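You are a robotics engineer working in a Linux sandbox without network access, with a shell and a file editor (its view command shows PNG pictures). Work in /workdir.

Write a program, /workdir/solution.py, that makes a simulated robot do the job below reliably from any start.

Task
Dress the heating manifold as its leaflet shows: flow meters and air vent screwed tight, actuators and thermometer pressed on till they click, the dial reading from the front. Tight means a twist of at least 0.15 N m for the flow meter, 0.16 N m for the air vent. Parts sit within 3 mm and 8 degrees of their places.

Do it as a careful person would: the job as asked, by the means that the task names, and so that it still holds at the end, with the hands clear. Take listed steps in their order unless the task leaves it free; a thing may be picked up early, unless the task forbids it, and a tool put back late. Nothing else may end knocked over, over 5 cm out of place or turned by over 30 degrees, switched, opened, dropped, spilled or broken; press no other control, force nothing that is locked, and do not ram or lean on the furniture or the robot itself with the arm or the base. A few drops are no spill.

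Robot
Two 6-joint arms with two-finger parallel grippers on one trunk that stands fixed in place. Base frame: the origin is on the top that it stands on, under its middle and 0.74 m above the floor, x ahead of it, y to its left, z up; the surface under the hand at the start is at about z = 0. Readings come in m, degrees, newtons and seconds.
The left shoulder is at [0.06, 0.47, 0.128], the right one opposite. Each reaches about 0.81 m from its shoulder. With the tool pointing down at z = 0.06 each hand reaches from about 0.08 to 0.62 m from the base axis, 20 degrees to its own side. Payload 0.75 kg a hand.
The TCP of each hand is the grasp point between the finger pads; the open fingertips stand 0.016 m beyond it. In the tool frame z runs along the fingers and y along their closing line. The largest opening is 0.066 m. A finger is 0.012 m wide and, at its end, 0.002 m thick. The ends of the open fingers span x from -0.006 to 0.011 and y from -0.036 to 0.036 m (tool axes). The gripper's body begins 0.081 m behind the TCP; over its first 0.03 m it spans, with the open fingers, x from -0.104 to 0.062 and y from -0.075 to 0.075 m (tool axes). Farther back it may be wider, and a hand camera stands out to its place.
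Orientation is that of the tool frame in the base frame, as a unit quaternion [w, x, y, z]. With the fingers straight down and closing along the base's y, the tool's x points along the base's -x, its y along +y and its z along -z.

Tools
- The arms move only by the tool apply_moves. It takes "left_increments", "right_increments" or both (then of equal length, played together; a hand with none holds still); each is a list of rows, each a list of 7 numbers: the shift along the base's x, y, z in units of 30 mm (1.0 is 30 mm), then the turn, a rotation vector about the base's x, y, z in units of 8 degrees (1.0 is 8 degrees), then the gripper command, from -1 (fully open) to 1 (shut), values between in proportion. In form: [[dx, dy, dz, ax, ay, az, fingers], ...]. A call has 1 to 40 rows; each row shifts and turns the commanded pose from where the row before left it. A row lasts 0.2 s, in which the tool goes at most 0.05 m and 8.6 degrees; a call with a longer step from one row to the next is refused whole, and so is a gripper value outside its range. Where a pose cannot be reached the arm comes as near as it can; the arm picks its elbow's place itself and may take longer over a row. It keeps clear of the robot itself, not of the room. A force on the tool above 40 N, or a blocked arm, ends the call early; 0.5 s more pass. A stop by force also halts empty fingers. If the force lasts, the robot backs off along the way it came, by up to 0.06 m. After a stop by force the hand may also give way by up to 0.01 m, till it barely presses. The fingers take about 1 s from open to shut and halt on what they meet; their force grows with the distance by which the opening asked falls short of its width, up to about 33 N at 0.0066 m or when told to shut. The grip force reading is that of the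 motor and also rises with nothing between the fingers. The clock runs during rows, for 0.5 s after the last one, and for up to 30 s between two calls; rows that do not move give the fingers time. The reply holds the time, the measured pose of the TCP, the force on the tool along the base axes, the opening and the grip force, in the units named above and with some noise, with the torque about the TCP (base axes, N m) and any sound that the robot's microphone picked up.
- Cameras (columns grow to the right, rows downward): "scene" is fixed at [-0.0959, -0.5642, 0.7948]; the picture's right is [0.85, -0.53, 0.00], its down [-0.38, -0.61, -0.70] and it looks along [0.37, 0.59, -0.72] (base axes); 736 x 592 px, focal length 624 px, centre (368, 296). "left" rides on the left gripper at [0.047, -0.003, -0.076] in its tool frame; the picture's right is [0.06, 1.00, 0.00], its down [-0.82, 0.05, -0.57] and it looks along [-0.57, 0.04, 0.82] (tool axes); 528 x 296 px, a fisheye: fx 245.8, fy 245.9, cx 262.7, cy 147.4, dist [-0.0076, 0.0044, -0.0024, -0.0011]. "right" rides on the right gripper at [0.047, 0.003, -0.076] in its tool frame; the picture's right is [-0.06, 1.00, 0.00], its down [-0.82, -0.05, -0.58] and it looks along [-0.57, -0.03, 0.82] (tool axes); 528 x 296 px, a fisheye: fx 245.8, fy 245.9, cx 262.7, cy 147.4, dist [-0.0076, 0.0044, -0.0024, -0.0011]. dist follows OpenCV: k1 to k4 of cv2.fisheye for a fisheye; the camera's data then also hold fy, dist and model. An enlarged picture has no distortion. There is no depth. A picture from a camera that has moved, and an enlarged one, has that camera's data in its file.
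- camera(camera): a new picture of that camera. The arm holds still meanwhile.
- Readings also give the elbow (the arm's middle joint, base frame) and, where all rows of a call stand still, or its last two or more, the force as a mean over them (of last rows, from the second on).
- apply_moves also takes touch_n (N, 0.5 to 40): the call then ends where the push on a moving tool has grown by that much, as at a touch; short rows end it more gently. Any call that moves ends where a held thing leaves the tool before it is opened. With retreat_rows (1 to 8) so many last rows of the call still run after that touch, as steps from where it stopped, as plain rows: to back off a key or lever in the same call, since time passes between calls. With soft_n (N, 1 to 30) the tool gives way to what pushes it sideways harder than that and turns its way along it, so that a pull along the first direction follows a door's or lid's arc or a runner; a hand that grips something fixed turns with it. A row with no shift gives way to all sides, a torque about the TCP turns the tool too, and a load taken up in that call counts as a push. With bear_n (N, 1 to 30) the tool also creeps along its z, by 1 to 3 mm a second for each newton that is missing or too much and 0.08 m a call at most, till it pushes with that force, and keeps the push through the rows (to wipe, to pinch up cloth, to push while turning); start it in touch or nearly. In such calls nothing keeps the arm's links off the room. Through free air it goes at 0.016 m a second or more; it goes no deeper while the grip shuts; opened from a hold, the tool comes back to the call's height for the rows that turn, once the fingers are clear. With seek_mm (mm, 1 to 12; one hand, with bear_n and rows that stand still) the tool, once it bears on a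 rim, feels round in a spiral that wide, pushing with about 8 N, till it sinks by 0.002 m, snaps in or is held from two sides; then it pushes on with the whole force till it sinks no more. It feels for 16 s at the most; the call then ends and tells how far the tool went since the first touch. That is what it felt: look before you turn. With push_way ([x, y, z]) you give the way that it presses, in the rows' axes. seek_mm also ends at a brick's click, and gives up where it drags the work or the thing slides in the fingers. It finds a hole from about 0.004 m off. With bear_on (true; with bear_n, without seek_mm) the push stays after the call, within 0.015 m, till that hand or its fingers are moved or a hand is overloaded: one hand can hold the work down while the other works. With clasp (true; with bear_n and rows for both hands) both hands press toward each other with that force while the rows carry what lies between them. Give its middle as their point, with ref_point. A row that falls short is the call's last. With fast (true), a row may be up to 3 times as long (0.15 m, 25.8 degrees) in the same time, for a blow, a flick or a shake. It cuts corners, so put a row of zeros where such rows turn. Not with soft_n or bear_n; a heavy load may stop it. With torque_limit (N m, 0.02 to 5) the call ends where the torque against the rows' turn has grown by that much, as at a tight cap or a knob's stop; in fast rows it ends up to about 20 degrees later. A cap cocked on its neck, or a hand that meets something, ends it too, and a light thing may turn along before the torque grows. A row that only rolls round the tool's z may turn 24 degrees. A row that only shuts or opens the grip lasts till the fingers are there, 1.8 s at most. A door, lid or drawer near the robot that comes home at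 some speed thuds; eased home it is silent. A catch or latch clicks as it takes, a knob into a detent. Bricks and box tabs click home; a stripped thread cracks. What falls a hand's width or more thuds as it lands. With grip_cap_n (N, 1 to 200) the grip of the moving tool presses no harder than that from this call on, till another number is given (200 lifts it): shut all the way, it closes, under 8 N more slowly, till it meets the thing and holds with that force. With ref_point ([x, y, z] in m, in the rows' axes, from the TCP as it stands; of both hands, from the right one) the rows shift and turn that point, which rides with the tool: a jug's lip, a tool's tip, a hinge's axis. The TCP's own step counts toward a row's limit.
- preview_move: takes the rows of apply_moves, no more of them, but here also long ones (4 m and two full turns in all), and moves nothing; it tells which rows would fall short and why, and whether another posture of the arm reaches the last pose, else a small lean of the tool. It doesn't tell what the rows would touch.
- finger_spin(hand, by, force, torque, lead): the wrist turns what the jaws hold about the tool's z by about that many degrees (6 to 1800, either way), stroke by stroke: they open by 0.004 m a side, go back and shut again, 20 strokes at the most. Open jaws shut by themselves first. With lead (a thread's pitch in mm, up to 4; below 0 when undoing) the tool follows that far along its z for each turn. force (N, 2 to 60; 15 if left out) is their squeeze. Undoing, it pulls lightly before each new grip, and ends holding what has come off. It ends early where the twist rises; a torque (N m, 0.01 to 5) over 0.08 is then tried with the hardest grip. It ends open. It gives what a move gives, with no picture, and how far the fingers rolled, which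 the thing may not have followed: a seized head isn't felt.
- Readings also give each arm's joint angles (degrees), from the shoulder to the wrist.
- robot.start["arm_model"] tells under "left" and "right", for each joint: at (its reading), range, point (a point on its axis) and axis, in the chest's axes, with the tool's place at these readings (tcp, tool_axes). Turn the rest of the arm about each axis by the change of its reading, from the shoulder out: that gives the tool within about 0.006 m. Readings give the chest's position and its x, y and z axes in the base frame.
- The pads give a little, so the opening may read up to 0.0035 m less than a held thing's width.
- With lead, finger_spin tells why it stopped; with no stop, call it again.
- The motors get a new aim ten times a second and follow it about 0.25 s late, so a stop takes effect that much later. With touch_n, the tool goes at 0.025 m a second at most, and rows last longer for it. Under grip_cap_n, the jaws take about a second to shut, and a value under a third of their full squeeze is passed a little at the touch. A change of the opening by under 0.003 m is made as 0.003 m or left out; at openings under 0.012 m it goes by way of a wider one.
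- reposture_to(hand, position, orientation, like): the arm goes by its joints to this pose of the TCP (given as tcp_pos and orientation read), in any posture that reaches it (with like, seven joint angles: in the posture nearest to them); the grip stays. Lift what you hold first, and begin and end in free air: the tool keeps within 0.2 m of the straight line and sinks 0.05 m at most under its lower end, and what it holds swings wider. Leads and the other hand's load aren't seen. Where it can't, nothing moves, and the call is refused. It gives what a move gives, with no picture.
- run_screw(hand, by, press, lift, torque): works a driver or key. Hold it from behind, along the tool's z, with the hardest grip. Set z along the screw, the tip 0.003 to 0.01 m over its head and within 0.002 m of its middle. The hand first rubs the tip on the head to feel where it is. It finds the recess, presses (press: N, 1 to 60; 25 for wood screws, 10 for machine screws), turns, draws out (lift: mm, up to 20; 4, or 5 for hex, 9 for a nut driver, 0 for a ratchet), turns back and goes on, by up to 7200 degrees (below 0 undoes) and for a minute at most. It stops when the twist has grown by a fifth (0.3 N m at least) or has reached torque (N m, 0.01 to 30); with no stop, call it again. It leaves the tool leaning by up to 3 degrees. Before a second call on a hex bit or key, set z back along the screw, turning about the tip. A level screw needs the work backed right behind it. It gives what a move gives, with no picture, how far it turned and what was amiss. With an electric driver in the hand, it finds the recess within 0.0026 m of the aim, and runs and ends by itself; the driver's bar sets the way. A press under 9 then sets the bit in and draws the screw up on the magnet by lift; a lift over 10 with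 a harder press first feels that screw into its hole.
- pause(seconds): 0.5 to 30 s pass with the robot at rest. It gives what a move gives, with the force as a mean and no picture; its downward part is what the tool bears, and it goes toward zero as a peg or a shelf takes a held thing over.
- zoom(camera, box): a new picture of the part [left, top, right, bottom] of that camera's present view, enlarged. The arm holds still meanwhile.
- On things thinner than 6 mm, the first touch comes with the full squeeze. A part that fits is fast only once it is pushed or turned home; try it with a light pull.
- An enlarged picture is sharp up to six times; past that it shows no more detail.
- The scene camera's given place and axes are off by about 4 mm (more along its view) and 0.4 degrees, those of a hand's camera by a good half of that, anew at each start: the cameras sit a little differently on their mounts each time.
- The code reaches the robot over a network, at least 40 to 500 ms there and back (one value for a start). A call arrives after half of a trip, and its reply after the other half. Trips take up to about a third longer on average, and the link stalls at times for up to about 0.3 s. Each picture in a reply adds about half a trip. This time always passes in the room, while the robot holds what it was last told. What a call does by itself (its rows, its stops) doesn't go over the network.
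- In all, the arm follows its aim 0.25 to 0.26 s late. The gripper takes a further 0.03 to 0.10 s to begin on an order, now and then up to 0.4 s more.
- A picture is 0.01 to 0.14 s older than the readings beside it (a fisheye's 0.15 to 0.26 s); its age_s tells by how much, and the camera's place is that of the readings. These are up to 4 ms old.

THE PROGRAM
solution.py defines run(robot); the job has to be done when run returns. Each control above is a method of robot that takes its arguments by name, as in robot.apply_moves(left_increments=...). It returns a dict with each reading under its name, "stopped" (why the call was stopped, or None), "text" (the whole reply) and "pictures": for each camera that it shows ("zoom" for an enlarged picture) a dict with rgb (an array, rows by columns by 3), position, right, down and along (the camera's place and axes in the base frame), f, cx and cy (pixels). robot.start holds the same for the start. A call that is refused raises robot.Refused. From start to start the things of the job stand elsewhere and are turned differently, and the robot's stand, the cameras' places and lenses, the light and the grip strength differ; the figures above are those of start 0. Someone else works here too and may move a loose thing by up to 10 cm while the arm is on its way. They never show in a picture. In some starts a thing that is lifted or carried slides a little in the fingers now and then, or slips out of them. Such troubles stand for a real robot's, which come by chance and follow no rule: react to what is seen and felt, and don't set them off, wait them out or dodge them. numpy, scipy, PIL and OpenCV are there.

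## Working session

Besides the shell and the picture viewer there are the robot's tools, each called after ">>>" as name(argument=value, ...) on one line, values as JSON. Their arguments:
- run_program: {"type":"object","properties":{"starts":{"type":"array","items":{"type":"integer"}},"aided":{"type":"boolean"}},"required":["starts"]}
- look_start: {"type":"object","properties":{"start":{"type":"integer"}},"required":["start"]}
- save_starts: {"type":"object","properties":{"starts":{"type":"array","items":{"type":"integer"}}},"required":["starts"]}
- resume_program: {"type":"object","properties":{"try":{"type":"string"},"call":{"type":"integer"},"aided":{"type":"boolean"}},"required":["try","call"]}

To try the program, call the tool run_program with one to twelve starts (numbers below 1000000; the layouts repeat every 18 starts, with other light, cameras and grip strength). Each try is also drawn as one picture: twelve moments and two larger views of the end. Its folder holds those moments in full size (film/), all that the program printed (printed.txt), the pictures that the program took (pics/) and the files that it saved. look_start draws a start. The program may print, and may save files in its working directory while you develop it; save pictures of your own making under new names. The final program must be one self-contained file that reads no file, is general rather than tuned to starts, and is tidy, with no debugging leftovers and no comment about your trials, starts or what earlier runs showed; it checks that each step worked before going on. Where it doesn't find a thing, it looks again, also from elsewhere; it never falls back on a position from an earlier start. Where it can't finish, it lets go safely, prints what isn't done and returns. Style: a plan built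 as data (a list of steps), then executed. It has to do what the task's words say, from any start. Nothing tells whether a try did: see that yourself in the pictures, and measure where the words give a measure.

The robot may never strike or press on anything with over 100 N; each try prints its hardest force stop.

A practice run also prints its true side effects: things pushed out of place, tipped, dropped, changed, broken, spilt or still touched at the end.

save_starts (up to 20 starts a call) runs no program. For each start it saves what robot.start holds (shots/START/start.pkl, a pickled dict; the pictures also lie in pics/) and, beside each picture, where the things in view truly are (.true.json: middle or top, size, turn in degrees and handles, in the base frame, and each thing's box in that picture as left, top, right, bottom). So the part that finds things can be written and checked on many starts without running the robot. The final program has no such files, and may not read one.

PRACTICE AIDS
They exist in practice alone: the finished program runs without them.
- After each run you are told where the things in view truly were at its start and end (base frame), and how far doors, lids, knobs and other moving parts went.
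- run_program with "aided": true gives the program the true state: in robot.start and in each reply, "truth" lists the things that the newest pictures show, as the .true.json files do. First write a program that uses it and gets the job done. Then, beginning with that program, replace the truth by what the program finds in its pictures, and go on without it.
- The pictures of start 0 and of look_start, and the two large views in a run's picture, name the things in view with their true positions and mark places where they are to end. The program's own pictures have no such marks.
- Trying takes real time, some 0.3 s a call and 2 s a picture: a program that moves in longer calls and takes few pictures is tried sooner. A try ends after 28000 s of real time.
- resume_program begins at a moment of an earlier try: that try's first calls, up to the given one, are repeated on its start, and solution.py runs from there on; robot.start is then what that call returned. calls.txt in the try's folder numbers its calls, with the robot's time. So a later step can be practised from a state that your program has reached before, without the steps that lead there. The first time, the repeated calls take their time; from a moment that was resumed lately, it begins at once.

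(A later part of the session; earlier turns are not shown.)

```bash
cd /workdir && sed -n 1,260p src/i_steps.py
```

```text
# ---------------------------------------------------------------- the steps of the job

OVERVIEWS = ((58, 0.28), (45, 0.25), (70, 0.3))                # degrees inward and m from a shoulder
SURVEYS = (((55, 0.4), (55, 0.24), (15, 0.3)), ((74, 0.33), (30, 0.43), (-10, 0.2), (65, 0.47), (0, 0.43), (74, 0.2)))
CALIBRATION = ((0, 0.25, 0.25, 25, 0), (7, 0.08, 0.19, 0, 50), (0, 0.03, 0.2, 15, 0))
PUSHES = {ACTUATOR: (12, 17, 22, 27), THERMOMETER: (8, 12, 16)}  # N
SNUG, TIGHT = 0.16, 0.3                                        # N m, with the thread's own friction
MOST_TURNS, MOST_REGRIPS = 7, 5
HOVER, CAUGHT, HOLDER_DEPTH = 13 * MM, 2.5 * MM, 20 * MM
HOME, STRAIGHT = 3, 4                                          # mm over a seat; degrees that a dial may be turned


@dataclass
class Station:
    """Where a part is set down: its foot's pose there, how deep it goes in, and the port if it is one."""
    foot: np.ndarray
    depth: float = 0.0
    port: Port = None


@dataclass
class Load:
    """A part in a hand: its pose in the tool's frame, where it was taken from and where it goes."""
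    kind: Kind
    held: np.ndarray
    origin: Station
    goal: Station = None


def level(matrix):
    return pose([*matrix[:2, 3], BOARD_TOP], turn(UP, heading(matrix[:3, 0])))


def aligned(tool, load, foot):
    """The tool's pose, changed as little as needed to give its load the foot's place and axis."""
    part = tool @ load.held
    swing = turn_between(part[:3, 2], foot[:3, 2])
    if load.kind is THERMOMETER:
        twist = turn_vector(foot[:3, :3] @ (swing @ part[:3, :3]).T)
        swing = swing if np.linalg.norm(twist) > 25 else foot[:3, :3] @ part[:3, :3].T
    return shifted(turned(tool, swing, part[:3, 3]), foot[:3, 3] - part[:3, 3])


def askew(kind, foot):
    """How far a part on the manifold is turned from reading from the front."""
    return heading(foot[:3, 0]) if kind is THERMOMETER else 0.0


class Fitter:
    """Looks, takes, sets in, screws and presses; each step checks its work and raises Setback if it is amiss."""

    def __init__(self, robot):
        self.rig = Rig(robot)
        self.bench = Bench(self.rig)
        self.arm, self.load, self.doubted, self.pressed = None, None, None, set()

    # moving about

    def park(self):
        if self.arm:
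            self.go(self.arm, self.arm.rest)
            self.arm = None

    def use(self, arm):
        if arm is not self.arm:
            self.park()
        self.arm = arm

    def go(self, arm, goal, besides=None):
        self.use(arm)
        load = carry(self.load.held, part_points(self.load.kind)) if self.load else np.zeros((0, 3))
        arm.move(*self.bench.route(arm, goal, load, besides))

    def look_from(self, arm, tool, opening=OPENING, besides=None):
        self.go(arm, tool, besides)
        arm.open_to(opening)
        return self.rig.look(arm)

    def look_at(self, point, nearest=0.13):
        """A close view of a point from above, or None if no hand can take one."""
        vantage = self.bench.vantage(point, nearest)
        return vantage and self.look_from(*vantage)

    def grasp(self, kind, tool):
        """From just short of a grip, line up with it, go in and shut."""
        self.arm.settle(backed(tool, standoff(kind)), 4 * MM, 1)
        self.arm.settle(backed(tool, 0.6 * standoff(kind)), 1.5 * MM, 3)
        self.arm.move(tool, step=0.006)
        self.arm.settle(tool, 1.8 * MM, 2)
        self.shut_on(kind)

    def shut_on(self, kind):
        self.arm.open_to(0)
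        if not self.holds(kind):
            raise Setback(f"the fingers shut to {self.arm.width / MM:.0f} mm, which is not on the {kind.name}")

    def holds(self, kind):
        return -4.5 * MM < self.arm.width - kind.width < 2.5 * MM

    def let_go(self, kind):
        self.arm.open_to(kind.width + RELEASE_GAP)
        self.load = None
        self.arm.move(self.arm.within_reach(backed(self.arm.tool, standoff(kind))), step=0.01)

    # looking

    def find_manifold(self):
        """Find the board and the manifold, from the scene camera or else from a hand."""
        for arm in self.rig.arms:
            arm.restate()
            arm.move(shifted(arm.tool, UP * max(0, 0.25 - arm.tool[2, 3])), arm.rest)
        view = self.rig.picture("scene")
        board = level(view.pose @ find_level(view, BOARD, RED, -4 * MM, 6 * MM).placed)
        fit = find_level(view, MANIFOLD, BRASS, 70 * MM, 4 * MM)
        for (inward, radius), arm in product(OVERVIEWS, self.rig.arms):
            if fit.support < 0.72:
                arm.move(arm.over(inward, radius, 0.25, 25))
                view = self.rig.look(arm)
                fit = find_level(view, MANIFOLD, BRASS, 70 * MM, 4 * MM)
                arm.move(arm.rest)
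        if fit.support < 0.72:
            raise Setback("the manifold is nowhere in sight")
        self.rig.put_manifold(view.pose @ fit.placed)
        self.bench.board_place = inverse(self.rig.manifold()) @ board

    def calibrate(self, arm):
        """Learn an arm's errors from its own fingers and from views of the manifold."""
        self.rig.learn_mount(arm)
        seen = 0
        for aside, back, z, tilt, roll in CALIBRATION:
            way = self.rig.manifold()[:3, 3] - arm.shoulder
            tool = arm.over(-arm.side * heading(way) - aside, np.hypot(*way[:2]) - back, z, tilt, roll)
            self.use(arm)
            arm.move(arm.within_reach(tool))
            view = self.rig.look(arm)
            start = None if seen else find_level(view, MANIFOLD, BRASS, 70 * MM, 4 * MM).placed
            seen += self.rig.learn_manifold(arm, view, start=start) is not None
        if seen < 2:
            raise Setback(f"the {arm.name} hand didn't get to see the manifold")

    def observe(self, view, expected=()):
        """Note the loose parts that a view shows, in place of those expected and of what else was known there."""
        found = detect(view, self.bench.fixtures(), expected)
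        for new in found:
            new.tries = max((part.tries for part in self.bench.loose if part.among([new])), default=0)
        self.bench.loose = found + [part for part in self.bench.loose if not part.among([*found, *expected])]
        return found

    def see_board(self, view):
        eye = inverse(view.pose)
        guess = eye @ self.bench.board
        prior = gaussian_prior(guess, np.diag([0.03, 0.03, 0.002, 0.005, 0.005, 0.02]) ** 2)
        blockers = [(shape, eye @ where) for shape, where in self.bench.fixtures()]
        fit = search_shape(view, BOARD, [guess], 0.1 * view.f, prior, blockers)
        if fit.support > SEEN and fit.count > 40:
            self.bench.board_place = inverse(self.rig.manifold()) @ level(view.pose @ fit.placed)

    def search(self):
        """Yields at once, and then after each look over the table from another place."""
        yield
        for places, arm in product(SURVEYS, sorted(self.rig.arms, key=lambda arm: arm is not self.arm)):
            for inward, radius in places:
                roll = self.bench.chance.uniform(-15, 15)
                view = self.look_from(arm, arm.within_reach(arm.over(inward, radius, 0.26, 0, roll)))
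                self.see_board(view)
                self.observe(view)
                yield

    def survey(self, wanted):
        """Search till so many of each kind are known; what stays unseen is looked for again when it is needed."""
        for _ in self.search():
            if all(len(self.bench.handiest(kind)) >= count for kind, count in wanted.items()):
                break

    def inspect(self, part):
        """Look closely where a part was; gives it as it lies now, or None."""
        part.tries += 1
        view = self.look_at(part.middle)
        found = self.observe(view, [part]) if view else []
        return min((new for new in found if new.kind is part.kind and new.among([part], 0.12)), default=None,
                   key=lambda new: np.linalg.norm(new.middle - part.middle))

    def see_load(self, view):
        """Measure how the part sits in the fingers, if enough of it shows."""
        load, tool = self.load, self.arm.tool
        part = fit_part(view.lenient(), load.kind, [tool @ load.held], 10 * MM, self.bench.fixtures(),
                        (3, 1.2, 3, 1.5, 5, 1.5), tool[:3, :3])
        if part.support > 0.5:
            load.held = inverse(tool) @ part.pose

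    def see_manifold(self, view):
        blockers = self.bench.fixtures()[1:]
        if self.load:
            blockers.append((self.load.kind.shape, self.arm.tool @ self.load.held))
        self.rig.loosen_manifold(1 * MM, 0.3)
        seen = self.rig.learn_manifold(self.arm, view, blockers)
        return self.rig.manifold() if seen is None else seen

    def see_mounted(self, port, view):
        """Measure how a part stands in its port; gives its height over its seat (mm), or None if it doesn't show."""
        manifold, known = self.see_manifold(view), self.bench.mounted[port]
        guesses = [manifold @ port.foot(height, heading(known[:3, 0]))
                   for height in np.linspace(port.seat, port.rest, 1 + round((port.rest - port.seat) / 3))]
        part = fit_part(view.lenient(), port.kind, guesses, 8 * MM,
                        [(MANIFOLD, manifold), *self.bench.fixtures(port)[1:]], (1.5, 1.5, 3, 2, 2, 20))
        foot = inverse(manifold) @ part.pose
        if part.support < 0.5 or not port.holds(foot):
            return None
        self.bench.mounted[port] = port.foot(foot[2, 3] / MM, heading(foot[:3, 0]))
        return foot[2, 3] / MM - port.seat

    def measure(self, port, highest=np.inf):
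        """See a part in its port from where the hand is, and from elsewhere if it doesn't show or seems too high."""
        height = self.see_mounted(port, self.rig.look(self.arm))
        if height is None or height > highest:
            view = self.look_at(carry(self.rig.manifold() @ self.bench.mounted[port], UP * port.kind.middle), 0.09)
            height = self.see_mounted(port, view) if view else height
        return height

    def confirm(self, port):
        """Check that a part stands in its port; if it doesn't, it counts as loose again."""
        self.doubted = None
        if self.measure(port) is None and not self.clicked():
            self.bench.note_loose(port.kind, self.rig.manifold() @ self.bench.mounted.pop(port))
            raise Setback(f"the {port.name} isn't in its place")

    def clicked(self):
        """Whether the part that is being pressed on has been heard to click."""
        return self.rig.clicks > len(self.pressed)

    # taking and putting

    def stations(self, part, port):
        """Where to bring a part: to its port, else upright, else laid toward a shoulder."""
        kind, spots = part.kind, self.bench.free_spots(part)[:10]
        if part.tilt < 45 or kind in STEMMED:
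            yield Station(self.rig.manifold() @ port.foot(port.rest), (port.mouth - port.rest) * MM, port)
        if kind in STEMMED:
            yield from (Station(foot, HOLDER_DEPTH) for owner, foot in self.bench.holders if owner is kind)
        else:
            yield from (Station(resting(kind, spot)) for spot in spots)
        for spot in spots if part.tilt > 45 else ():
            arm = min(self.rig.arms, key=lambda arm: np.linalg.norm(arm.shoulder - spot))
            yield Station(resting(kind, spot, 90, heading(arm.shoulder - spot) + 35 * arm.side))

    def plan_move(self, part, port):
        """The best way to move a part on: (arm, grip, grip at the station, station), or None."""
        kind, bench = part.kind, self.bench
        takes = {arm: bench.grips(arm, kind, part.pose, 25 * MM, APPROACH_GAP, part) for arm in self.rig.arms}
        for station in self.stations(part, port):
            options = []
            for arm in self.rig.arms:
                leans = {lean for lean, _ in takes[arm]}
                puts = bench.grips(arm, kind, station.foot, station.depth + HOVER, RELEASE_GAP, part, leans)
                options += [(first + second + 8 * (kind is THERMOMETER and here != there), arm, here, there)
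                            for (here, first), (there, second) in product(takes[arm].items(), puts.items())
                            if here[0] == there[0]]
            if options:
                _, arm, here, there = min(options, key=lambda option: option[0])
                return arm, grip(kind, *here), grip(kind, *there), station
```

```bash
cd /workdir && sed -n 261,500p src/i_steps.py; cat src/j_plan.py
```

```text
        return None

    def choose(self, port):
        """A loose part for a port, and its move. The search goes on while no known part can be taken."""
        tried = []
        for _ in self.search():
            for known in self.bench.handiest(port.kind):
                part = None if known.among(tried) else self.inspect(known)
                move = part and self.plan_move(part, port)
                if move:
                    return part, *move
                tried += [known, part or known]
        raise Setback(f"there is no {port.kind.name} that a hand can take")

    def take(self, arm, part, hold):
        kind, others = part.kind, [(other.kind.shape, other.pose) for other in self.bench.loose if other is not part]
        view = self.look_from(arm, backed(part.pose @ hold, standoff(kind)), kind.width + APPROACH_GAP, part)
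        seen = fit_resting(view, kind, [part.pose, *any_pose(kind, part.middle, view)], 14 * MM,
                           self.bench.fixtures() + others)
        swing = angle_between(seen.pose[:3, 2], part.pose[:3, 2])
        if seen.evidence < kind.least_evidence / 2 or swing > 15 or not seen.among([part], 12 * MM):
            self.observe(view)
            raise Setback(f"the {kind.name} isn't where it was")
        foot = pose(seen.pose[:3, 3], turn_between(part.pose[:3, 2], seen.pose[:3, 2]) @ part.pose[:3, :3])
        self.grasp(kind, foot @ hold)
        in_holder = kind in STEMMED and part.tilt < 10 and foot[2, 3] < 0.04
        self.load = Load(kind, inverse(arm.tool) @ seen.pose, Station(seen.pose, HOLDER_DEPTH * in_holder))
        self.bench.loose.remove(part)
        if in_holder:
            self.bench.note_holder(kind, foot)
        arm.move(shifted(arm.tool, 25 * MM * UP), step=0.008)

    def aim(self, tool):
        """Hold the load over its station; gives the tool's pose that brings it home."""
        arm, load, port, foot = self.arm, self.load, self.load.goal.port, self.load.goal.foot
        for _ in range(4):
            view = self.rig.look(arm)
            self.see_load(view)
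            tool = aligned(tool, load, self.see_manifold(view) @ port.foot(port.rest) if port else foot)
            if port and self.bench.room(carry(tool, hand_points(load.kind.width)), self.bench.obstacles()) < 0:
                raise Setback(f"the {load.kind.name} has slid too far in the fingers")
            hover = shifted(tool, (load.goal.depth + HOVER) * UP)
            if arm.miss(hover) < 5 * MM:
                break
            arm.move(hover, step=0.01)
        return tool

    def sink(self, tool):
        """Go down to a pose, aiming a little deeper; tells whether the load let the hand get there."""
        for _ in range(2):
            self.arm.move(shifted(tool, -1.5 * MM * UP), step=0.003)
            if self.arm.tool[2, 3] - tool[2, 3] < CAUGHT or self.clicked():
                return True
        return False

    def lower(self, tool, depth):
        """Bring the load down; tells whether it went in. If it catches, a stem is tried anew and a sleeve felt on."""
        arm, above = self.arm, shifted(tool, (depth + 4 * MM) * UP)
        stages = [shifted(tool, (depth - 6 * MM) * UP)] * int(depth > 7 * MM) + [tool]
        for _ in range(3):
            arm.move(above, step=0.005)
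            arm.settle(above, 1 * MM, 2)
            if all(self.sink(stage) for stage in stages) or not depth:
                return True
            if self.load.kind not in STEMMED:
                arm.feel_in()
                return arm.tool[2, 3] - tool[2, 3] < CAUGHT or self.clicked()
        return False

    def push_home(self, kind, tool):
        """Press harder and harder; tells whether the part has clicked."""
        tool = shifted(tool, (self.arm.tool - tool)[:3, 3] * [1, 1, 0])
        for force in PUSHES[kind]:
            if not self.clicked():
                self.arm.move(tool, push=force)
        return self.clicked()

    def entered(self, port, tool):
        """Whether the load is truly in its port: a push fit that stands straight has to click, all else is looked at."""
        arm, load = self.arm, self.load
        if load.kind in PUSHES and abs(askew(load.kind, inverse(self.rig.manifold()) @ arm.tool @ load.held)) < STRAIGHT:
            return self.push_home(load.kind, tool)
        view = self.rig.look(arm)
        self.see_load(view)
        return port.holds(inverse(self.see_manifold(view)) @ arm.tool @ load.held) or self.clicked()

    def put(self, hold, station):
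        """Carry the load to a station, set it in and let go, looking anew whenever it catches on the rim."""
        arm, tool, hover = self.arm, station.foot @ hold, (station.depth + HOVER) * UP
        self.load.goal = station
        self.go(arm, shifted(tool, hover))
        for _ in range(3):
            tool = self.aim(tool)
            if self.lower(tool, station.depth) and (not station.port or self.entered(station.port, tool)):
                return self.release()
            arm.move(shifted(tool, hover), step=0.005)
        raise Setback(f"the {self.load.kind.name} doesn't go in")

    def release(self):
        """Leave the load where it stands."""
        arm, load, port = self.arm, self.load, self.load.goal.port
        arm.restate()
        foot = arm.tool @ load.held
        if port:
            self.bench.mounted[port] = port.foot(port.rest, heading((inverse(self.rig.manifold()) @ foot)[:3, 0]))
        else:
            self.bench.note_loose(load.kind, foot)
        self.let_go(load.kind)
        if port:
            self.confirm(port)

    def set_in(self, port):
        """Bring a loose part to its port, by way of the table if it has to be stood up first."""
        for _ in range(MOST_REGRIPS):
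            if port in self.bench.mounted:
                return
            part, arm, here, there, station = self.choose(port)
            self.take(arm, part, here)
            self.put(there, station)
        if port not in self.bench.mounted:
            raise Setback(f"the {port.kind.name} won't stand up")

    # fastening

    def regrip(self, arm, port, hold):
        """Take hold of a part that stands in its port; gives the manifold's pose."""
        kind = port.kind
        view = self.look_from(arm, backed(self.rig.manifold() @ hold, standoff(kind)), kind.width + RELEASE_GAP, port)
        manifold, self.doubted = self.see_manifold(view), port
        self.grasp(kind, manifold @ hold)
        self.doubted = None
        return manifold

    def stroke(self, tools, tight):
        """Turn through the poses, in small steps once the twist rises; tells whether the part came tight."""
        arm, snug = self.arm, 0
        if not arm.sweep(tools[1:], 12, torque_limit=SNUG)["stopped"] and arm.twist < SNUG:
            return False
        for tool in tools[min(np.argmin([arm.miss(tool) for tool in tools]) + 1, len(tools) - 1):]:
            arm.sweep([tool], 12)
            snug += arm.twist > SNUG
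            if arm.twist > tight or snug > 10:
                return True
        return False

    def screw(self, port):
        """Screw a part that stands in its port tight, stroke by stroke."""
        self.set_in(port)
        kind, (arm, lean, spins) = port.kind, self.bench.longest_stroke(port)
        spins = np.linspace(spins[0], spins[-1], 1 + (spins[0] - spins[-1]) // 6)
        holds = [port.foot(port.seat + 2) @ grip(kind, lean, spin) for spin in spins]
        for count in range(int(MOST_TURNS * 360 / np.ptp(spins)) + 1):
            if count % 6 == 0:
                tools = self.regrip(arm, port, holds[0]) @ holds
            else:
                arm.open_to(kind.width + RELEASE_GAP)
                arm.sweep(tools[-2::-1], 23)
                arm.settle(tools[0], 2 * MM, 2)
                self.shut_on(kind)
            tight = self.stroke(tools, TIGHT + 0.3 * np.sin(np.radians(abs(lean))))
            if tight or count % 6 == 5:
                self.let_go(kind)
            if tight and (self.measure(port, HOME) or 0) > HOME:
                raise Setback(f"the {port.name} binds before it is home")
            if tight:
                return
        raise Setback(f"the {port.name} doesn't come tight")

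    def adjust(self, port):
        """Take a push fit in its port again, turn it toward straight, and once it is so press it home."""
        kind, wanted = port.kind, -askew(port.kind, self.bench.mounted[port])
        change, arm, key = self.bench.turning_grip(port, wanted)
        manifold = self.regrip(arm, port, port.foot(port.seat) @ grip(kind, *key))
        tools = [manifold @ port.foot(port.seat, spin) @ grip(kind, *key) for spin in np.linspace(0, change, 9)[1:]]
        arm.move(*tools)
        self.bench.mounted[port] = port.foot(port.seat, change - wanted)
        if change == wanted:
            self.push_home(kind, tools[-1])
        arm.restate()
        self.let_go(kind)
        self.confirm(port)

    def press(self, port):
        """See to it that a push fit has clicked, and that a dial reads from the front."""
        self.set_in(port)
        for _ in range(MOST_REGRIPS):
            if self.clicked() and abs(askew(port.kind, self.bench.mounted[port])) < STRAIGHT:
                self.pressed.add(port)
                return
            self.adjust(port)
        raise Setback(f"the {port.name} is turned askew" if self.clicked() else f"the {port.name} doesn't click")

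    # after a setback

    def put_back(self):
        """Set the load down where it came from, or else, turned as it was there, on a free spot."""
        load, hold, foot = self.load, inverse(self.load.held), self.load.origin.foot
        under = [*foot[:2, 3], carry(foot, part_points(load.kind))[:, 2].min()]
        stations = [load.origin] * (load.goal is not load.origin) + [
            Station(shifted(foot, np.array([*spot[:2], BOARD_TOP]) - under))
            for spot in self.bench.free_spots(Part(load.kind, foot))]
        obstacles = self.bench.obstacles()
        self.put(hold, next((station for station in stations if np.isfinite(
            self.bench.cost(self.arm, [station.foot @ hold], load.kind.width + RELEASE_GAP, obstacles))), load.origin))

    def recover(self):
        """Set down what the hand carries, or let go of what it grips, draw it clear, and settle any doubt."""
        arm, load = self.arm, self.load
        if arm is None:
            return
        arm.restate()
        if load and self.clicked():
            self.release()
        elif load and self.holds(load.kind):
            self.put_back()
        elif load:
            self.bench.note_loose(load.kind, resting(load.kind, arm.tool[:3, 3]))
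            self.load = None
        if arm.fingers > 0.9:
            arm.open_to(arm.width + RELEASE_GAP)
            arm.move(arm.within_reach(backed(arm.tool, 0.04 * (arm.tool[2, 3] < 0.17))), step=0.01)
        if self.doubted:
            self.confirm(self.doubted)


# ---------------------------------------------------------------- the plan

TRIES = 7


@dataclass
class Step:
    """One of a Fitter's methods, and what it works on."""
    name: str
    action: object
    arguments: tuple = ()


def preparation(fitter):
    return [Step("find the manifold", fitter.find_manifold),
            *(Step(f"calibrate the {arm.name} arm", fitter.calibrate, (arm,)) for arm in fitter.rig.arms),
            Step("find the parts", fitter.survey, ({FLOW_METER: 3, VENT: 1, RING: 3, ACTUATOR: 3, THERMOMETER: 1},))]


def far_first(fitter, ports):
    """Ports in the order in which the arm that brings their parts doesn't reach over what it has set."""
    parts = [part.middle for part in fitter.bench.handiest(ports[0].kind)] or [np.zeros(3)]
    arm = min(fitter.rig.arms, key=lambda arm: np.linalg.norm(arm.shoulder - np.mean(parts, 0)))
    return sorted(ports, key=lambda port: -np.linalg.norm((fitter.rig.manifold() @ port.foot(0))[:3, 3] - arm.shoulder))


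def leaflet(fitter):
    """The leaflet's steps, in its order."""
    set_in, screw, press = ("set in", fitter.set_in), ("screw tight", fitter.screw), ("press home", fitter.press)
    stages = [(BOSSES, [set_in, screw]), ([END_BOSS], [set_in, screw]), (VALVES, [set_in]),
              (COLLARS, [set_in, press]), ([POCKET], [set_in, press])]
    return [Step(f"{verb} the {port.name}", action, (port,))
            for ports, actions in stages for port in far_first(fitter, ports) for verb, action in actions]


def ending(fitter):
    return [Step("let go", fitter.recover), Step("draw the hands clear", fitter.park)]


def attempt(fitter, step):
    """Try a step till it is done, recovering from each setback and choosing more freely after it."""
    for setbacks in range(TRIES):
        fitter.bench.whim = 10 * setbacks
        try:
            if setbacks:
                fitter.recover()
            step.action(*step.arguments)
            return True
        except Setback as setback:
            print(f"{step.name}: {setback}")
    return False


def execute(fitter, steps):
    """Run steps in their order till one fails; gives those that aren't done."""
    for number, step in enumerate(steps):
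        if not attempt(fitter, step):
            return steps[number:]
    return []


def run(robot):
    fitter = Fitter(robot)
    undone = execute(fitter, preparation(fitter))
    undone += leaflet(fitter) if undone else execute(fitter, leaflet(fitter))
    undone += execute(fitter, ending(fitter))
    print("Not done: " + "; ".join(step.name for step in undone) if undone else "The manifold is dressed.")
```

```bash
cd /workdir && cat src/t_log.py; cat src/c_fit.py
```

```text
# ================================================================ debugging harness (not part of the final file)
import pickle, io, traceback, time, functools, os
np.set_printoptions(suppress=True, precision=1, linewidth=200)
RESUME = None        # (run folder, call number)
STOP_AFTER = None    # name of the last step to run
CAP, TRIES = 3300, 5
GO_ON = True         # go on after a failed step
DROP = {}            # practice drops: {kind name: how many}
SKIP = ()            # words in the names of steps to leave out
class G: log = []; snaps = {}; depth = 0; n = 0; out = None; truth = []; rig = None; t = 0; pic = None; lastpic = 0
def note(*a):
    print(f"{G.n:4d} {G.t:6.0f} " + "  " * G.depth + " ".join(str(x) for x in a), file=G.out, flush=True)
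def extra(r):
    return " | ".join(l for l in r["text"].split("\n") if l and not l.startswith(("left_", "right_", "time_s", "chest", "left joints", "right joints", "truth")) and "cx and cy" not in l)[:300]
_call = Rig.call
def call(self, control, **kw):
    try:
        r = _call(self, control, **kw)
    except Setback as e:
        note("REFUSED", e); raise
    G.n += 1; G.t = r.get("time_s", G.t); G.rig = self
    keep = {k: v for k, v in r.items() if k != "pictures"}
    keep["pictures"] = {k: {a: b for a, b in p.items() if a != "rgb"} for k, p in (r.get("pictures") or {}).items()}
    if keep["pictures"]: G.truth = r.get("truth", []); G.lastpic = G.n
    G.log.append(dict(n=G.n, call=control, kw=kw, r=keep, manifold=self.manifold(), state={
        a.name: dict(joints=a.joints, tool=a.tool, camera=a.camera, width=a.width, twist=a.twist, command=a.command) for a in self.arms}))
    if r.get("stopped") or "heard" in r["text"] or "out of reach" in r["text"] or "seek_mm" in kw: note("!!", extra(r).replace("; the commanded pose is now the measured one", ""))
    if time.time() - G.t0 > CAP: note("CAP"); raise Enough
    return r
Rig.call = call
def tru(kind, P):
    c = carry(P, UP * kind.height / 2); ts = [t for t in G.truth if t["name"] == kind.name]
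    if not ts: return ""
    t = min(ts, key=lambda t: np.linalg.norm(np.array(t["centre"]) - c))
    return f"err {(c - t['centre']) * 1000} truetilt {t['tilt']:.0f}" + (f" dyaw {wrap(heading(P[:3, 0]) - t['yaw']):.1f}" if kind is THERMOMETER else "")
def brief(x):
    if isinstance(x, Part): return f"<{x.kind.name} {x.middle * 1000} tilt {x.tilt:.0f} sup {x.support:.2f} ev {x.evidence:.0f} {tru(x.kind, x.pose)}>"
    if isinstance(x, (Port, Kind, Arm)): return x.name
    if isinstance(x, Station): return brief(x.foot) + (" port" if x.port else f" depth {x.depth}")
    if isinstance(x, np.ndarray) and x.shape == (4, 4): return f"{x[:3, 3] * 1000}/{angle_between(x[:3, 2], UP):.0f}"
    if isinstance(x, (list, tuple)): return "(" + ", ".join(brief(y) for y in x[:6]) + ")"
    if isinstance(x, float): return f"{x:.3f}"
    if isinstance(x, (View, dict)): return "-"
    return str(x)[:40]
def traced(cls, name, args=True, after=None, entry=True):
    f = getattr(cls, name)
    @functools.wraps(f)
    def g(self, *a, **k):
        if entry: note(name, brief(a) if args else "")
        G.depth += entry
        try: r = f(self, *a, **k)
        except Setback as e:
            if not getattr(e, "told", 0): note("SETBACK in", name, e); e.told = 1
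            raise
        finally: G.depth -= entry
        if after: note(" " * entry + name + " ->", after(self, a, r))
        return r
    setattr(cls, name, g)
def man_err(M):
    ts = [t for t in G.truth if t["name"] == "heating manifold"]
    return "" if not ts or M is None else f"err {(M[:3, 3] - [*ts[0]['centre'][:2], BOARD_TOP]) * 1000} {wrap(heading(M[:3, 0]) - ts[0]['yaw']):.1f}"
def force(a): return np.array([e for e in G.log if "left_tcp_pos" in e["r"]][-1]["r"][a.name + "_wrist_force"])
for name in ("find_manifold", "calibrate", "survey", "inspect", "take", "put", "aim", "recover", "put_back", "adjust", "park"): traced(Fitter, name, args=name in ("calibrate", "take", "inspect"))
traced(Fitter, "push_home", entry=False, after=lambda s, a, r: f"{r} off {(s.arm.tool[:3, 3] - a[1][:3, 3]) * 1000} F {force(s.arm)}")
traced(Fitter, "entered", entry=False, after=lambda s, a, r: f"{r} foot {(inverse(s.rig.manifold()) @ s.arm.tool @ s.load.held)[:3, 3] * 1000 - [*a[0].xy, a[0].rest]}")
traced(Fitter, "sink", entry=False, after=lambda s, a, r: f"{r} off {(s.arm.tool[:3, 3] - a[0][:3, 3]) * 1000} F {force(s.arm)}")
traced(Fitter, "observe", entry=False, after=lambda s, a, r: "\n" .join([""] + [" " * 22 + brief(p) for p in r]))
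traced(Fitter, "plan_move", entry=False, after=lambda s, a, r: r and f"{r[0].name} lean {angle_between(r[1][:3, 2], -UP):.0f} to {brief(r[3])}")
traced(Fitter, "shut_on", entry=False, after=lambda s, a, r: f"{s.arm.width * 1000:.1f} {brief(s.arm.tool)}")
traced(Fitter, "see_load", entry=False, after=lambda s, a, r: f"held {s.load.held[:3, 3] * 1000} axis {s.load.held[:3, 2] * 57.3}")
traced(Fitter, "see_mounted", entry=False, after=lambda s, a, r: f"{a[0].name} {brief(r)} above seat, spin {heading(s.bench.mounted[a[0]][:3, 0]):.1f}")
traced(Fitter, "lower", entry=False, after=lambda s, a, r: f"{r}")
traced(Fitter, "stroke", entry=False, after=lambda s, a, r: f"{r} twist {s.arm.twist:.2f} off {(s.arm.tool[:3, 3] - min(a[0], key=s.arm.miss)[:3, 3]) * 1000} F {force(s.arm)}")
traced(Fitter, "go", entry=False)
traced(Arm, "sweep", entry=False, after=lambda s, a, r: f"n {len(a[0])} roll {s.joints[5]:.0f} twist {s.twist:.2f} miss {s.miss(a[0][-1]) * 1000:.1f}")
traced(Bench, "longest_stroke", entry=False, after=lambda s, a, r: f"{r[0].name} lean {r[1]} {r[2][0] - r[2][-1]}")
traced(Rig, "learn", entry=False, after=lambda s, a, r: f"sup {r.support:.2f} n {r.count} " + (man_err(s.manifold()) if a[1] is MANIFOLD else ""))
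_fit_part = fit_part
G.quiet = False
def fit_part(view, kind, guesses, *a, **k):
    r = _fit_part(view, kind, guesses, *a, **k)
    if not G.quiet:
        note("fit", brief(r), "moved", (r.middle - carry(guesses[0], UP * kind.middle)) * 1000)
        G.log[-1].setdefault("fits", []).append(dict(kind=kind.name, pose=r.pose, guesses=guesses, args=(a[0], a[2], *a[3:]), eye=view.pose,
            blockers=[(next((k.name for k in KINDS if k.shape is s), "manifold"), w) for s, w in a[1]]))
    return r
_detect = detect
def detect(view, blockers, expected=()):
    G.quiet = True
    try: r = _detect(view, blockers, expected)
    finally: G.quiet = False
    G.log[-1].setdefault("fits", []).extend(dict(kind=p.kind.name, pose=p.pose, eye=view.pose, blockers=[]) for p in r)
    return r
def named():
    d = {k.name + "#k": k for k in KINDS}; d.update({p.name + "#p": p for p in (*BOSSES, END_BOSS, *VALVES, *COLLARS, POCKET)})
    d.update({k: v for k, v in globals().items() if isinstance(v, type) and v.__module__ == __name__}); return d
def freeze(x, robot):
    ids = {id(v): k for k, v in named().items()}; ids[id(robot)] = "robot"
    class P(pickle.Pickler):
        def persistent_id(self, o): return ids.get(id(o))
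    b = io.BytesIO(); P(b).dump(x); return b.getvalue()
def thaw(data, robot):
    d = named(); d["robot"] = robot
    class U(pickle.Unpickler):
        def persistent_load(self, k): return d[k]
    f = U(io.BytesIO(data)).load()
    for a in f.rig.arms: a.errors = f.rig.state[f.rig.slots[a]]
    return f
class Enough(Exception): pass
_attempt = attempt
def attempt(fitter, step):
    if any(w in step.name for w in SKIP) or step.name in G.done: return True
    G.snaps[G.n] = (list(G.done), freeze(fitter, fitter.rig.robot))
    note("=====", step.name); G.depth = 1; t, c = time.time(), time.process_time()
    r = _attempt(fitter, step); G.depth = 0; G.done.append(step.name)
    note(f"===== {'done' if r else 'FAILED'} real {time.time() - t:.0f} s cpu {time.process_time() - c:.0f} s")
    pickle.dump(dict(log=G.log, snaps=G.snaps), open("log.pkl", "wb"))
    if step.name == STOP_AFTER: raise Enough
    if not r and step.name.startswith("set in"): G.done += [v + step.name[6:] for v in ("screw tight", "press home")]
    if not r and step.arguments and isinstance(step.arguments[0], Port) and GO_ON:
        print("FAILED", step.name); fitter.pressed = set(range(fitter.rig.clicks))
        return _attempt(fitter, Step("let go", fitter.recover))
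    return r
_put = Fitter.put
def put(self, hold, station):
    if G.drop.get(self.load.kind.name) and station.port:
        G.drop[self.load.kind.name] -= 1; arm = self.arm; rng = np.random.default_rng(G.n)
        way = self.bench.route(arm, shifted(station.foot @ hold, (station.depth + HOVER) * UP), carry(self.load.held, part_points(self.load.kind)))
        arm.move(way[0], shifted(way[0], unit(way[1][:3, 3] - way[0][:3, 3]) * rng.uniform(0, 0.06)))
        arm.open_to(arm.width + 8 * MM); arm.open_to(0); note("PRACTICE DROP"); raise Setback("practice drop")
    return _put(self, hold, station)
Fitter.put = put
_run = run
def run(robot):
    global Fitter
    G.out = open("trace.txt", "w"); G.log = []; G.snaps = {}; G.done = []; G.drop = dict(DROP); G.n = 0; t0 = G.t0 = time.time(); keep = Fitter
    if RESUME:
        G.n = RESUME[1]; G.done, data = pickle.load(open(f"/workdir/runs/{RESUME[0]}/log.pkl", "rb"))["snaps"][G.n]
        f = thaw(data, robot); Fitter = lambda robot: f
        _a = globals()["attempt"]
        def once(fitter, step): globals()["Fitter"] = keep; return _a(fitter, step)
        globals()["attempt"] = once
    try: _run(robot)
    except Enough: pass
    except Exception: note(traceback.format_exc()); print(traceback.format_exc()[-600:])
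    finally: pickle.dump(dict(log=G.log, snaps=G.snaps), open("log.pkl", "wb"))
    print(f"calls {G.n} sim {G.t:.0f} s real {time.time() - t0:.0f} s")
# ---------------------------------------------------------------- pictures and edge fitting

BRASS, RED, BLUE, STEEL, DARK, GREY, WHITE, ANY = range(8)
CLOSE_UP = 0.2                                                 # within this distance fine lines show


class View:
    """A picture, its camera, and one map for each colour cue."""

    def __init__(self, picture):
        self.rgb = np.asarray(picture["rgb"])
        self.height, self.width = self.rgb.shape[:2]
        self.f, self.centre = float(picture["f"]), np.array([picture["cx"], picture["cy"]]) - 0.5
        self.fisheye = picture.get("model") == "fisheye"
        self.dist = np.asarray(picture.get("dist", np.zeros(4)), float)
        axes = np.column_stack([picture["right"], picture["down"], picture["along"]])
        self.pose = pose(picture["position"], Rotation.from_matrix(axes).as_matrix())
        self.hidden, self.leniency = np.zeros((self.height, self.width), bool), 0.0
        self.colour = cv2.GaussianBlur(self.rgb.astype(np.float32), (0, 0), 0.7)
        r, g, b = cv2.split(self.colour)
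        light = np.log(0.3 * r + 0.55 * g + 0.15 * b + 20)
        cool = (b - 0.5 * (r + g)) / (b + 0.5 * (r + g) + 20)
        self.cues = np.stack([
            (g - b) / (g + b + 20) / 0.35, (r - g) / (r + g + 20) / 0.35, (b - r) / (b + r + 20) / 0.35,
            cool / 0.15, -light / 0.6, cool / 0.15 - light / 0.9, np.log(b + 20) / 0.45, light / 0.45])

    def bend(self, theta):
        return theta * (1 + sum(k * theta ** (2 * i + 2) for i, k in enumerate(self.dist)))

    def pixel(self, points):
        """Pixels of points given in the camera's frame."""
        points = np.asarray(points, float)
        flat, depth = points[..., :2], points[..., 2:]
        if not self.fisheye:
            return self.centre + self.f * flat / np.maximum(depth, 1e-4)
        theta = np.minimum(np.arctan2(np.linalg.norm(flat, axis=-1, keepdims=True), depth), 1.45)
        return self.centre + self.f * self.bend(theta) * unit(flat)

    def ray(self, pixels):
        """Unit rays in the camera's frame."""
        flat = (np.asarray(pixels, float) - self.centre) / self.f
        if not self.fisheye:
            return unit(np.concatenate([flat, np.ones_like(flat[..., :1])], -1))
        bent = theta = np.linalg.norm(flat, axis=-1, keepdims=True)
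        for _ in range(5):
            theta = theta + bent - self.bend(np.minimum(theta, 1.45))
        return np.concatenate([np.sin(theta) * unit(flat), np.cos(theta)], -1)

    def shows(self, pixels, margin=3):
        u, v = np.moveaxis(np.rint(pixels).astype(int), -1, 0)
        inside = (u >= margin) & (u < self.width - margin) & (v >= margin) & (v < self.height - margin)
        return inside & ~self.hidden[np.clip(v, 0, self.height - 1), np.clip(u, 0, self.width - 1)]

    def read(self, cues, pixels):
        """Each row of pixels, read from the map of that row's cue."""
        spots = np.clip(pixels, 0, [self.width - 1, self.height - 1]).astype(np.float32)
        spots[..., 1] += (cues * self.height)[:, None]
        return cv2.remap(self.cues.reshape(-1, self.width), spots, None, cv2.INTER_LINEAR)

    def contrast(self, cues, inner, outer, unsigned=1.0):
        """How far rows of pixels exceed others in their cue, or else differ in brightness; all are means of lists."""
        def step(maps):
            return np.mean([self.read(maps, a) - self.read(maps, b) for a, b in zip(inner, outer)], 0)

        own = step(cues)
        own = np.where((cues == ANY)[:, None], unsigned * np.abs(own), np.maximum(own, 0))
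        return np.maximum(own, self.leniency * unsigned * np.abs(step(0 * cues + ANY))) if self.leniency else own

    def lenient(self):
        """The view for things with no telling background: any edge counts, though less than one of the right cue."""
        view = copy(self)
        view.leniency = 0.6
        return view


@dataclass
class Outline:
    """Points on a shape's visible edges, with the edges' directions, outward normals and colour cues."""
    points: np.ndarray
    along: np.ndarray
    out: np.ndarray
    cues: np.ndarray

    def only(self, keep):
        return Outline(self.points[keep], self.along[keep], self.out[keep], self.cues[keep])

    def in_picture(self, view, placed):
        """Pixels and outward normals in a view, with the shape placed in the camera's frame."""
        spot = view.pixel(carry(placed, self.points))
        along = unit(view.pixel(carry(placed, self.points + 1e-4 * self.along)) - spot)
        normal = along[:, ::-1] * [1, -1]
        out = view.pixel(carry(placed, self.points + 1e-4 * self.out)) - spot
        return spot, normal * np.where(np.sum(normal * out, 1) < 0, -1, 1)[:, None]


class Shape:
    """A thing made of cylinders and boxes (given in mm), which knows its edges as seen from anywhere."""

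    def __init__(self, spacing=2.0, bore=0.0):
        self.spacing, self.bore, self.rods, self.rims, self.solids = spacing, bore * MM, [], [], []

    def rod(self, start, end, radius, cue, sparse=1.0, corner=(0, 0, 0)):
        """The two flanks of a round bar; as a box's edge it only outlines on the side of its corner."""
        count = max(2, round(np.linalg.norm(np.subtract(end, start)) / (self.spacing * sparse)))
        steps = (np.arange(count)[:, None] + 0.5) / count
        points = np.asarray(start) + steps * np.subtract(end, start)
        self.rods += [[*p * MM, *unit(np.subtract(end, start)), radius * MM, cue, *corner] for p in points]

    def rim(self, xy, z, radius, cue, side=0, inward=False, fine=False):
        """A level circle; side +1 or -1 keeps the part that outlines a top or a bottom, 0 all of it."""
        count = max(10, round(2 * np.pi * radius / self.spacing))
        for a in np.arange(count) * 2 * np.pi / count:
            c, s = np.cos(a), np.sin(a)
            self.rims.append([(xy[0] + radius * c) * MM, (xy[1] + radius * s) * MM, z * MM, c, s,
                              cue, side, -1 if inward else 1, fine])

    def cylinder(self, xy, z0, z1, radius, cue=None):
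        self.solids.append(np.array([*xy, (z0 + z1) / 2, radius, 0, (z1 - z0) / 2]) * MM)
        if cue is not None:
            self.rod((*xy, z0), (*xy, z1), radius, cue)

    def drum(self, z0, z1, radius, cue):
        """A cylinder on the z axis with its whole outline."""
        self.cylinder((0, 0), z0, z1, radius, cue)
        self.rim((0, 0), z0, radius, cue, -1)
        self.rim((0, 0), z1, radius, cue, 1)

    def box(self, middle, size, cue=None, rounding=0.0, sparse=1.0):
        middle, half = np.asarray(middle, float), np.asarray(size, float) / 2
        self.solids.append(np.array([*middle, *(half - 0.3 * rounding)]) * MM)
        for axis in range(3) if cue is not None else ():
            for a, b in ((1, 1), (1, -1), (-1, 1), (-1, -1)):
                start, end = (np.roll([way, a, b], axis) * (half - rounding) for way in (-1, 1))
                if half[axis] - rounding > 2:
                    self.rod(middle + start, middle + end, rounding, cue, sparse, np.roll([0, a, b], axis))

    def hides(self, eye, points):
        """Whether a solid lies between the eye and each point."""
        solids = np.array(self.solids)[:, None]
        start, half = eye - solids[..., :3], np.maximum(solids[..., 3:] - 0.2 * MM, 0)
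        ray = np.where(np.abs(points - eye) < 1e-9, 1e-9, points - eye)[None]
        a, b = (-half - start) / ray, (half - start) / ray
        enter, leave = np.minimum(a, b), np.maximum(a, b)
        flat = np.sum(ray[..., :2] ** 2, -1)
        closest = -np.sum(start[..., :2] * ray[..., :2], -1) / flat
        chord = closest ** 2 - (np.sum(start[..., :2] ** 2, -1) - half[..., 0] ** 2) / flat
        chord = np.sign(chord) * np.sqrt(np.abs(chord))
        is_round = solids[..., 4] == 0
        first = np.maximum(np.where(is_round, closest - chord, enter[..., :2].max(-1)), enter[..., 2])
        last = np.minimum(np.where(is_round, closest + chord, leave[..., :2].min(-1)), leave[..., 2])
        hit = (first < last) & (first < 1) & (last > 0)
        if self.bore:
            ends = (np.linalg.norm(eye[:2] + np.clip(at, 0, 1)[..., None] * ray[..., :2], axis=-1) for at in (first, last))
            hit &= np.maximum(*ends) > self.bore + 0.2 * MM
        return hit.any(0)

    def within(self, points, margin):
        """Which points lie within a margin of the box round all the solids."""
        solids = np.array(self.solids)
        half = np.where(solids[:, 3:] == 0, solids[:, 3:4], solids[:, 3:]) + margin
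        return ((points > (solids[:, :3] - half).min(0)) & (points < (solids[:, :3] + half).max(0))).all(1)

    def distance(self, points):
        """How far each point lies outside the solids."""
        solids = np.array(self.solids)[:, None]
        offset = np.abs(points - solids[..., :3])
        is_round = solids[..., 4] == 0
        gaps = np.stack([np.where(is_round, np.hypot(offset[..., 0], offset[..., 1]), offset[..., 0]) - solids[..., 3],
                         np.where(is_round, -1.0, offset[..., 1] - solids[..., 4]), offset[..., 2] - solids[..., 5]])
        return (np.linalg.norm(np.maximum(gaps, 0), axis=0) + np.minimum(gaps.max(0), 0)).min(0)

    def edges(self, eye):
        """All candidate edge points, and which of them show from the eye."""
        rods, rims = np.array(self.rods).reshape(-1, 11), np.array(self.rims).reshape(-1, 9)
        along, radius = rods[:, 3:6], rods[:, 6:7]
        sight = eye - rods[:, :3]
        sight = sight - along * np.sum(sight * along, 1, keepdims=True)
        share = np.minimum(radius / np.linalg.norm(sight, axis=1, keepdims=True), 1)
        outs = [share * unit(sight) + way * np.sqrt(1 - share ** 2) * np.cross(along, unit(sight))
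                for way in (1, -1)]
        radial = np.column_stack([rims[:, 3:5], np.zeros(len(rims))])
        sight = unit(eye - rims[:, :3])
        facing = np.sum(sight * radial, 1) > 0
        outlines = (rims[:, 6] == 0) | (facing != (rims[:, 6] * sight[:, 2] > 0))
        outlines &= (rims[:, 8] == 0) | ((np.abs(sight[:, 2]) < 0.89) & (np.linalg.norm(eye) < CLOSE_UP))
        outline = Outline(
            np.vstack([rods[:, :3] + radius * outs[0], rods[:, :3] + radius * outs[1], rims[:, :3]]),
            np.vstack([along, along, np.cross(UP, radial)]), np.vstack([*outs, radial * rims[:, 7:8]]),
            np.concatenate([rods[:, 7], rods[:, 7], rims[:, 5]]).astype(int))
        beside = np.vstack([*outs, np.zeros_like(radial)]) * 0.6 * MM
        shown = np.concatenate([(out * rods[:, 8:] >= 0).all(1) for out in outs] + [outlines])
        return outline, shown & ~self.hides(eye, outline.points + beside)

    def outline(self, view, placed, blockers=()):
        """The edges that a view shows; blockers are (shape, pose) pairs in the camera's frame."""
        outline, shown = self.edges(inverse(placed)[:3, 3])
        points = carry(placed, outline.points)
        shown &= (points[:, 2] > 0.01) & view.shows(view.pixel(points))
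        for shape, where in blockers:
            shown &= ~shape.hides(inverse(where)[:3, 3], carry(inverse(where), points))
        return outline.only(shown)


def edge_strength(view, cues, spots, normals, offsets, width=1.0):
    """How well each point, moved along its normal by each offset, lies on an edge of its cue (0 to 1)."""
    line = spots[:, None] + offsets[None, :, None] * normals[:, None]
    across, along = width * normals[:, None], normals[:, None, ::-1] * [1, -1]
    step = view.contrast(cues, *([line + side * across + k * along for k in (-1.5, 0, 1.5)] for side in (-1, 1)))
    return step / (step + 0.4)


def centre_on_edges(view, spots, normals):
    """Move points to where the colour itself changes fastest; the cues put an edge toward its darker side."""
    offsets = np.arange(-2.5, 2.6, 0.5)
    line = (spots[:, None] + offsets[None, :, None] * normals[:, None]).astype(np.float32)
    colours = cv2.remap(view.colour, line, None, cv2.INTER_LINEAR, borderMode=cv2.BORDER_REPLICATE)
    change = np.sum((colours[:, 2:] - colours[:, :-2]) ** 2, -1)
    weights = change ** 2 * np.exp(-0.5 * (offsets[1:-1] / 1.5) ** 2) + 1e-6
    return spots + normals * (weights @ offsets[1:-1] / weights.sum(1))[:, None]


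def match_edges(view, outline, placed, reach):
    """For each outline point the nearest good edge: its pixel, normal and weight."""
    spots, normals = outline.in_picture(view, placed)
    pitch = max(0.5, reach / 8)
    offsets = np.arange(-np.ceil(2.2 * reach / pitch) - 1, np.ceil(2.2 * reach / pitch) + 1.5) * pitch
    strength = edge_strength(view, outline.cues, spots, normals, offsets, max(1.0, pitch))
    before, here, after = strength[:, :-2], strength[:, 1:-1], strength[:, 2:]
    merit = np.where((here >= before) & (here > after), here, 0) * np.exp(-0.5 * (offsets[1:-1] / reach) ** 2)
    best = (np.arange(len(spots)), merit.argmax(1))
    curve = np.minimum(before[best] - 2 * here[best] + after[best], -1e-6)
    offset = offsets[1:-1][best[1]] + pitch * np.clip(0.5 * (before[best] - after[best]) / curve, -0.5, 0.5)
    found = spots + offset[:, None] * normals
    if reach <= 2:
        found = centre_on_edges(view, found, normals)
    return found, normals, np.where((merit[best] > 0) & view.shows(found), here[best] ** 2, 0)


@dataclass
class Fit:
    """A shape's pose in a camera's frame, the share of its edges that were found, and their number."""
    placed: np.ndarray
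    support: float = 0.0
    count: int = 0
    information: np.ndarray = field(default_factory=lambda: np.zeros((6, 6)))


def nudge(placed, step):
    return placed @ pose(step[:3], Rotation.from_rotvec(step[3:]).as_matrix())


def difference(placed, other):
    """The step that nudges placed onto other."""
    relative = inverse(placed) @ other
    return np.concatenate([relative[:3, 3], Rotation.from_matrix(relative[:3, :3]).as_rotvec()])


def fit_shape(view, shape, placed, prior, reaches=(6, 4, 3, 2, 1.5, 1.2), blockers=()):
    """Move a shape onto the picture's edges. prior(pose) gives residuals, in standard deviations."""
    basis = np.eye(6) * 1e-5
    for reach in reaches:
        outline = shape.outline(view, placed, blockers)
        if len(outline.cues) < 12:
            return Fit(placed)
        found, normals, weights = match_edges(view, outline, placed, reach)

        def residuals(at):
            return np.concatenate([np.sum((view.pixel(carry(at, outline.points)) - found) * normals, 1), prior(at)])

        base = residuals(placed)
        slopes = np.column_stack([(residuals(nudge(placed, d)) - base) / 1e-5 for d in basis])
        step, count = np.zeros(6), len(weights)
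        for _ in range(5):
            miss = (base + slopes @ step)[:count]
            trust = np.ones(len(base))
            trust[:count] = weights / (1 + (miss / (0.5 * reach)) ** 2) / max(1.0, 0.5 * reach) ** 2
            information = slopes.T @ (trust[:, None] * slopes)
            step = -np.linalg.solve(information + np.eye(6), slopes.T @ (trust * base))
        placed = nudge(placed, step)
    near = np.abs((base + slopes @ step)[:count]) < max(1.2, reach)
    return Fit(placed, float(np.mean(near & (weights > 0.04))), count, information)


def best_shifts(view, outline, placed, span, pitch, keep=1):
    """Slide an outline over the picture; gives (score, pixel shift) for the best few places."""
    spots, normals = outline.in_picture(view, placed)
    grid = np.arange(-np.ceil(span / pitch), np.ceil(span / pitch) + 1) * pitch
    shifts = np.stack(np.meshgrid(grid, grid), -1).reshape(-1, 2)
    moved, across = spots[:, None] + shifts[None], max(1.0, pitch) * normals[:, None]
    step = view.contrast(outline.cues, [moved - across], [moved + across], 0.5)
    shown = view.shows(moved)
    scores = (np.sum(shown * step / (step + 0.4), 0) / (0.7 * shown.sum(0) + 0.3 * len(spots))).astype(np.float32)
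    square = scores.reshape(len(grid), -1)
    peaks = np.flatnonzero(square >= cv2.dilate(square, np.ones((5, 5), np.uint8)))
    return [(scores[i], shifts[i]) for i in peaks[np.argsort(-scores[peaks])][:keep]]


def best_starts(view, shape, guesses, span, blockers, pitch):
    """(guess, start) pairs, best first: each guessed pose swung by up to span pixels to where it matches well."""
    starts = []
    for guess in guesses:
        outline = shape.outline(view, guess, blockers)
        if len(outline.cues) < 12:
            continue
        outline = outline.only(np.unique(np.linspace(0, len(outline.cues) - 1, 240).astype(int)))
        middle = np.median(view.pixel(carry(guess, outline.points)), 0)
        for score, shift in best_shifts(view, outline, guess, span, pitch, keep=2):
            swing = turn_between(view.ray(middle), view.ray(middle + shift))
            starts.append((score, guess, turned(guess, swing, np.zeros(3))))
    return [start[1:] for start in sorted(starts, key=lambda start: -start[0])]


def search_shape(view, shape, guesses, span, prior, blockers=(), pitch=3.0, tries=3):
    """The best fit of a shape within span pixels of any of the guessed poses."""
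    starts = best_starts(view, shape, guesses, span, blockers, pitch)[:tries]
    fits = [fit_shape(view, shape, placed, prior, blockers=blockers) for _, placed in starts]
    return max(fits, key=lambda fit: fit.support * fit.count ** 0.25, default=Fit(guesses[0]))
```

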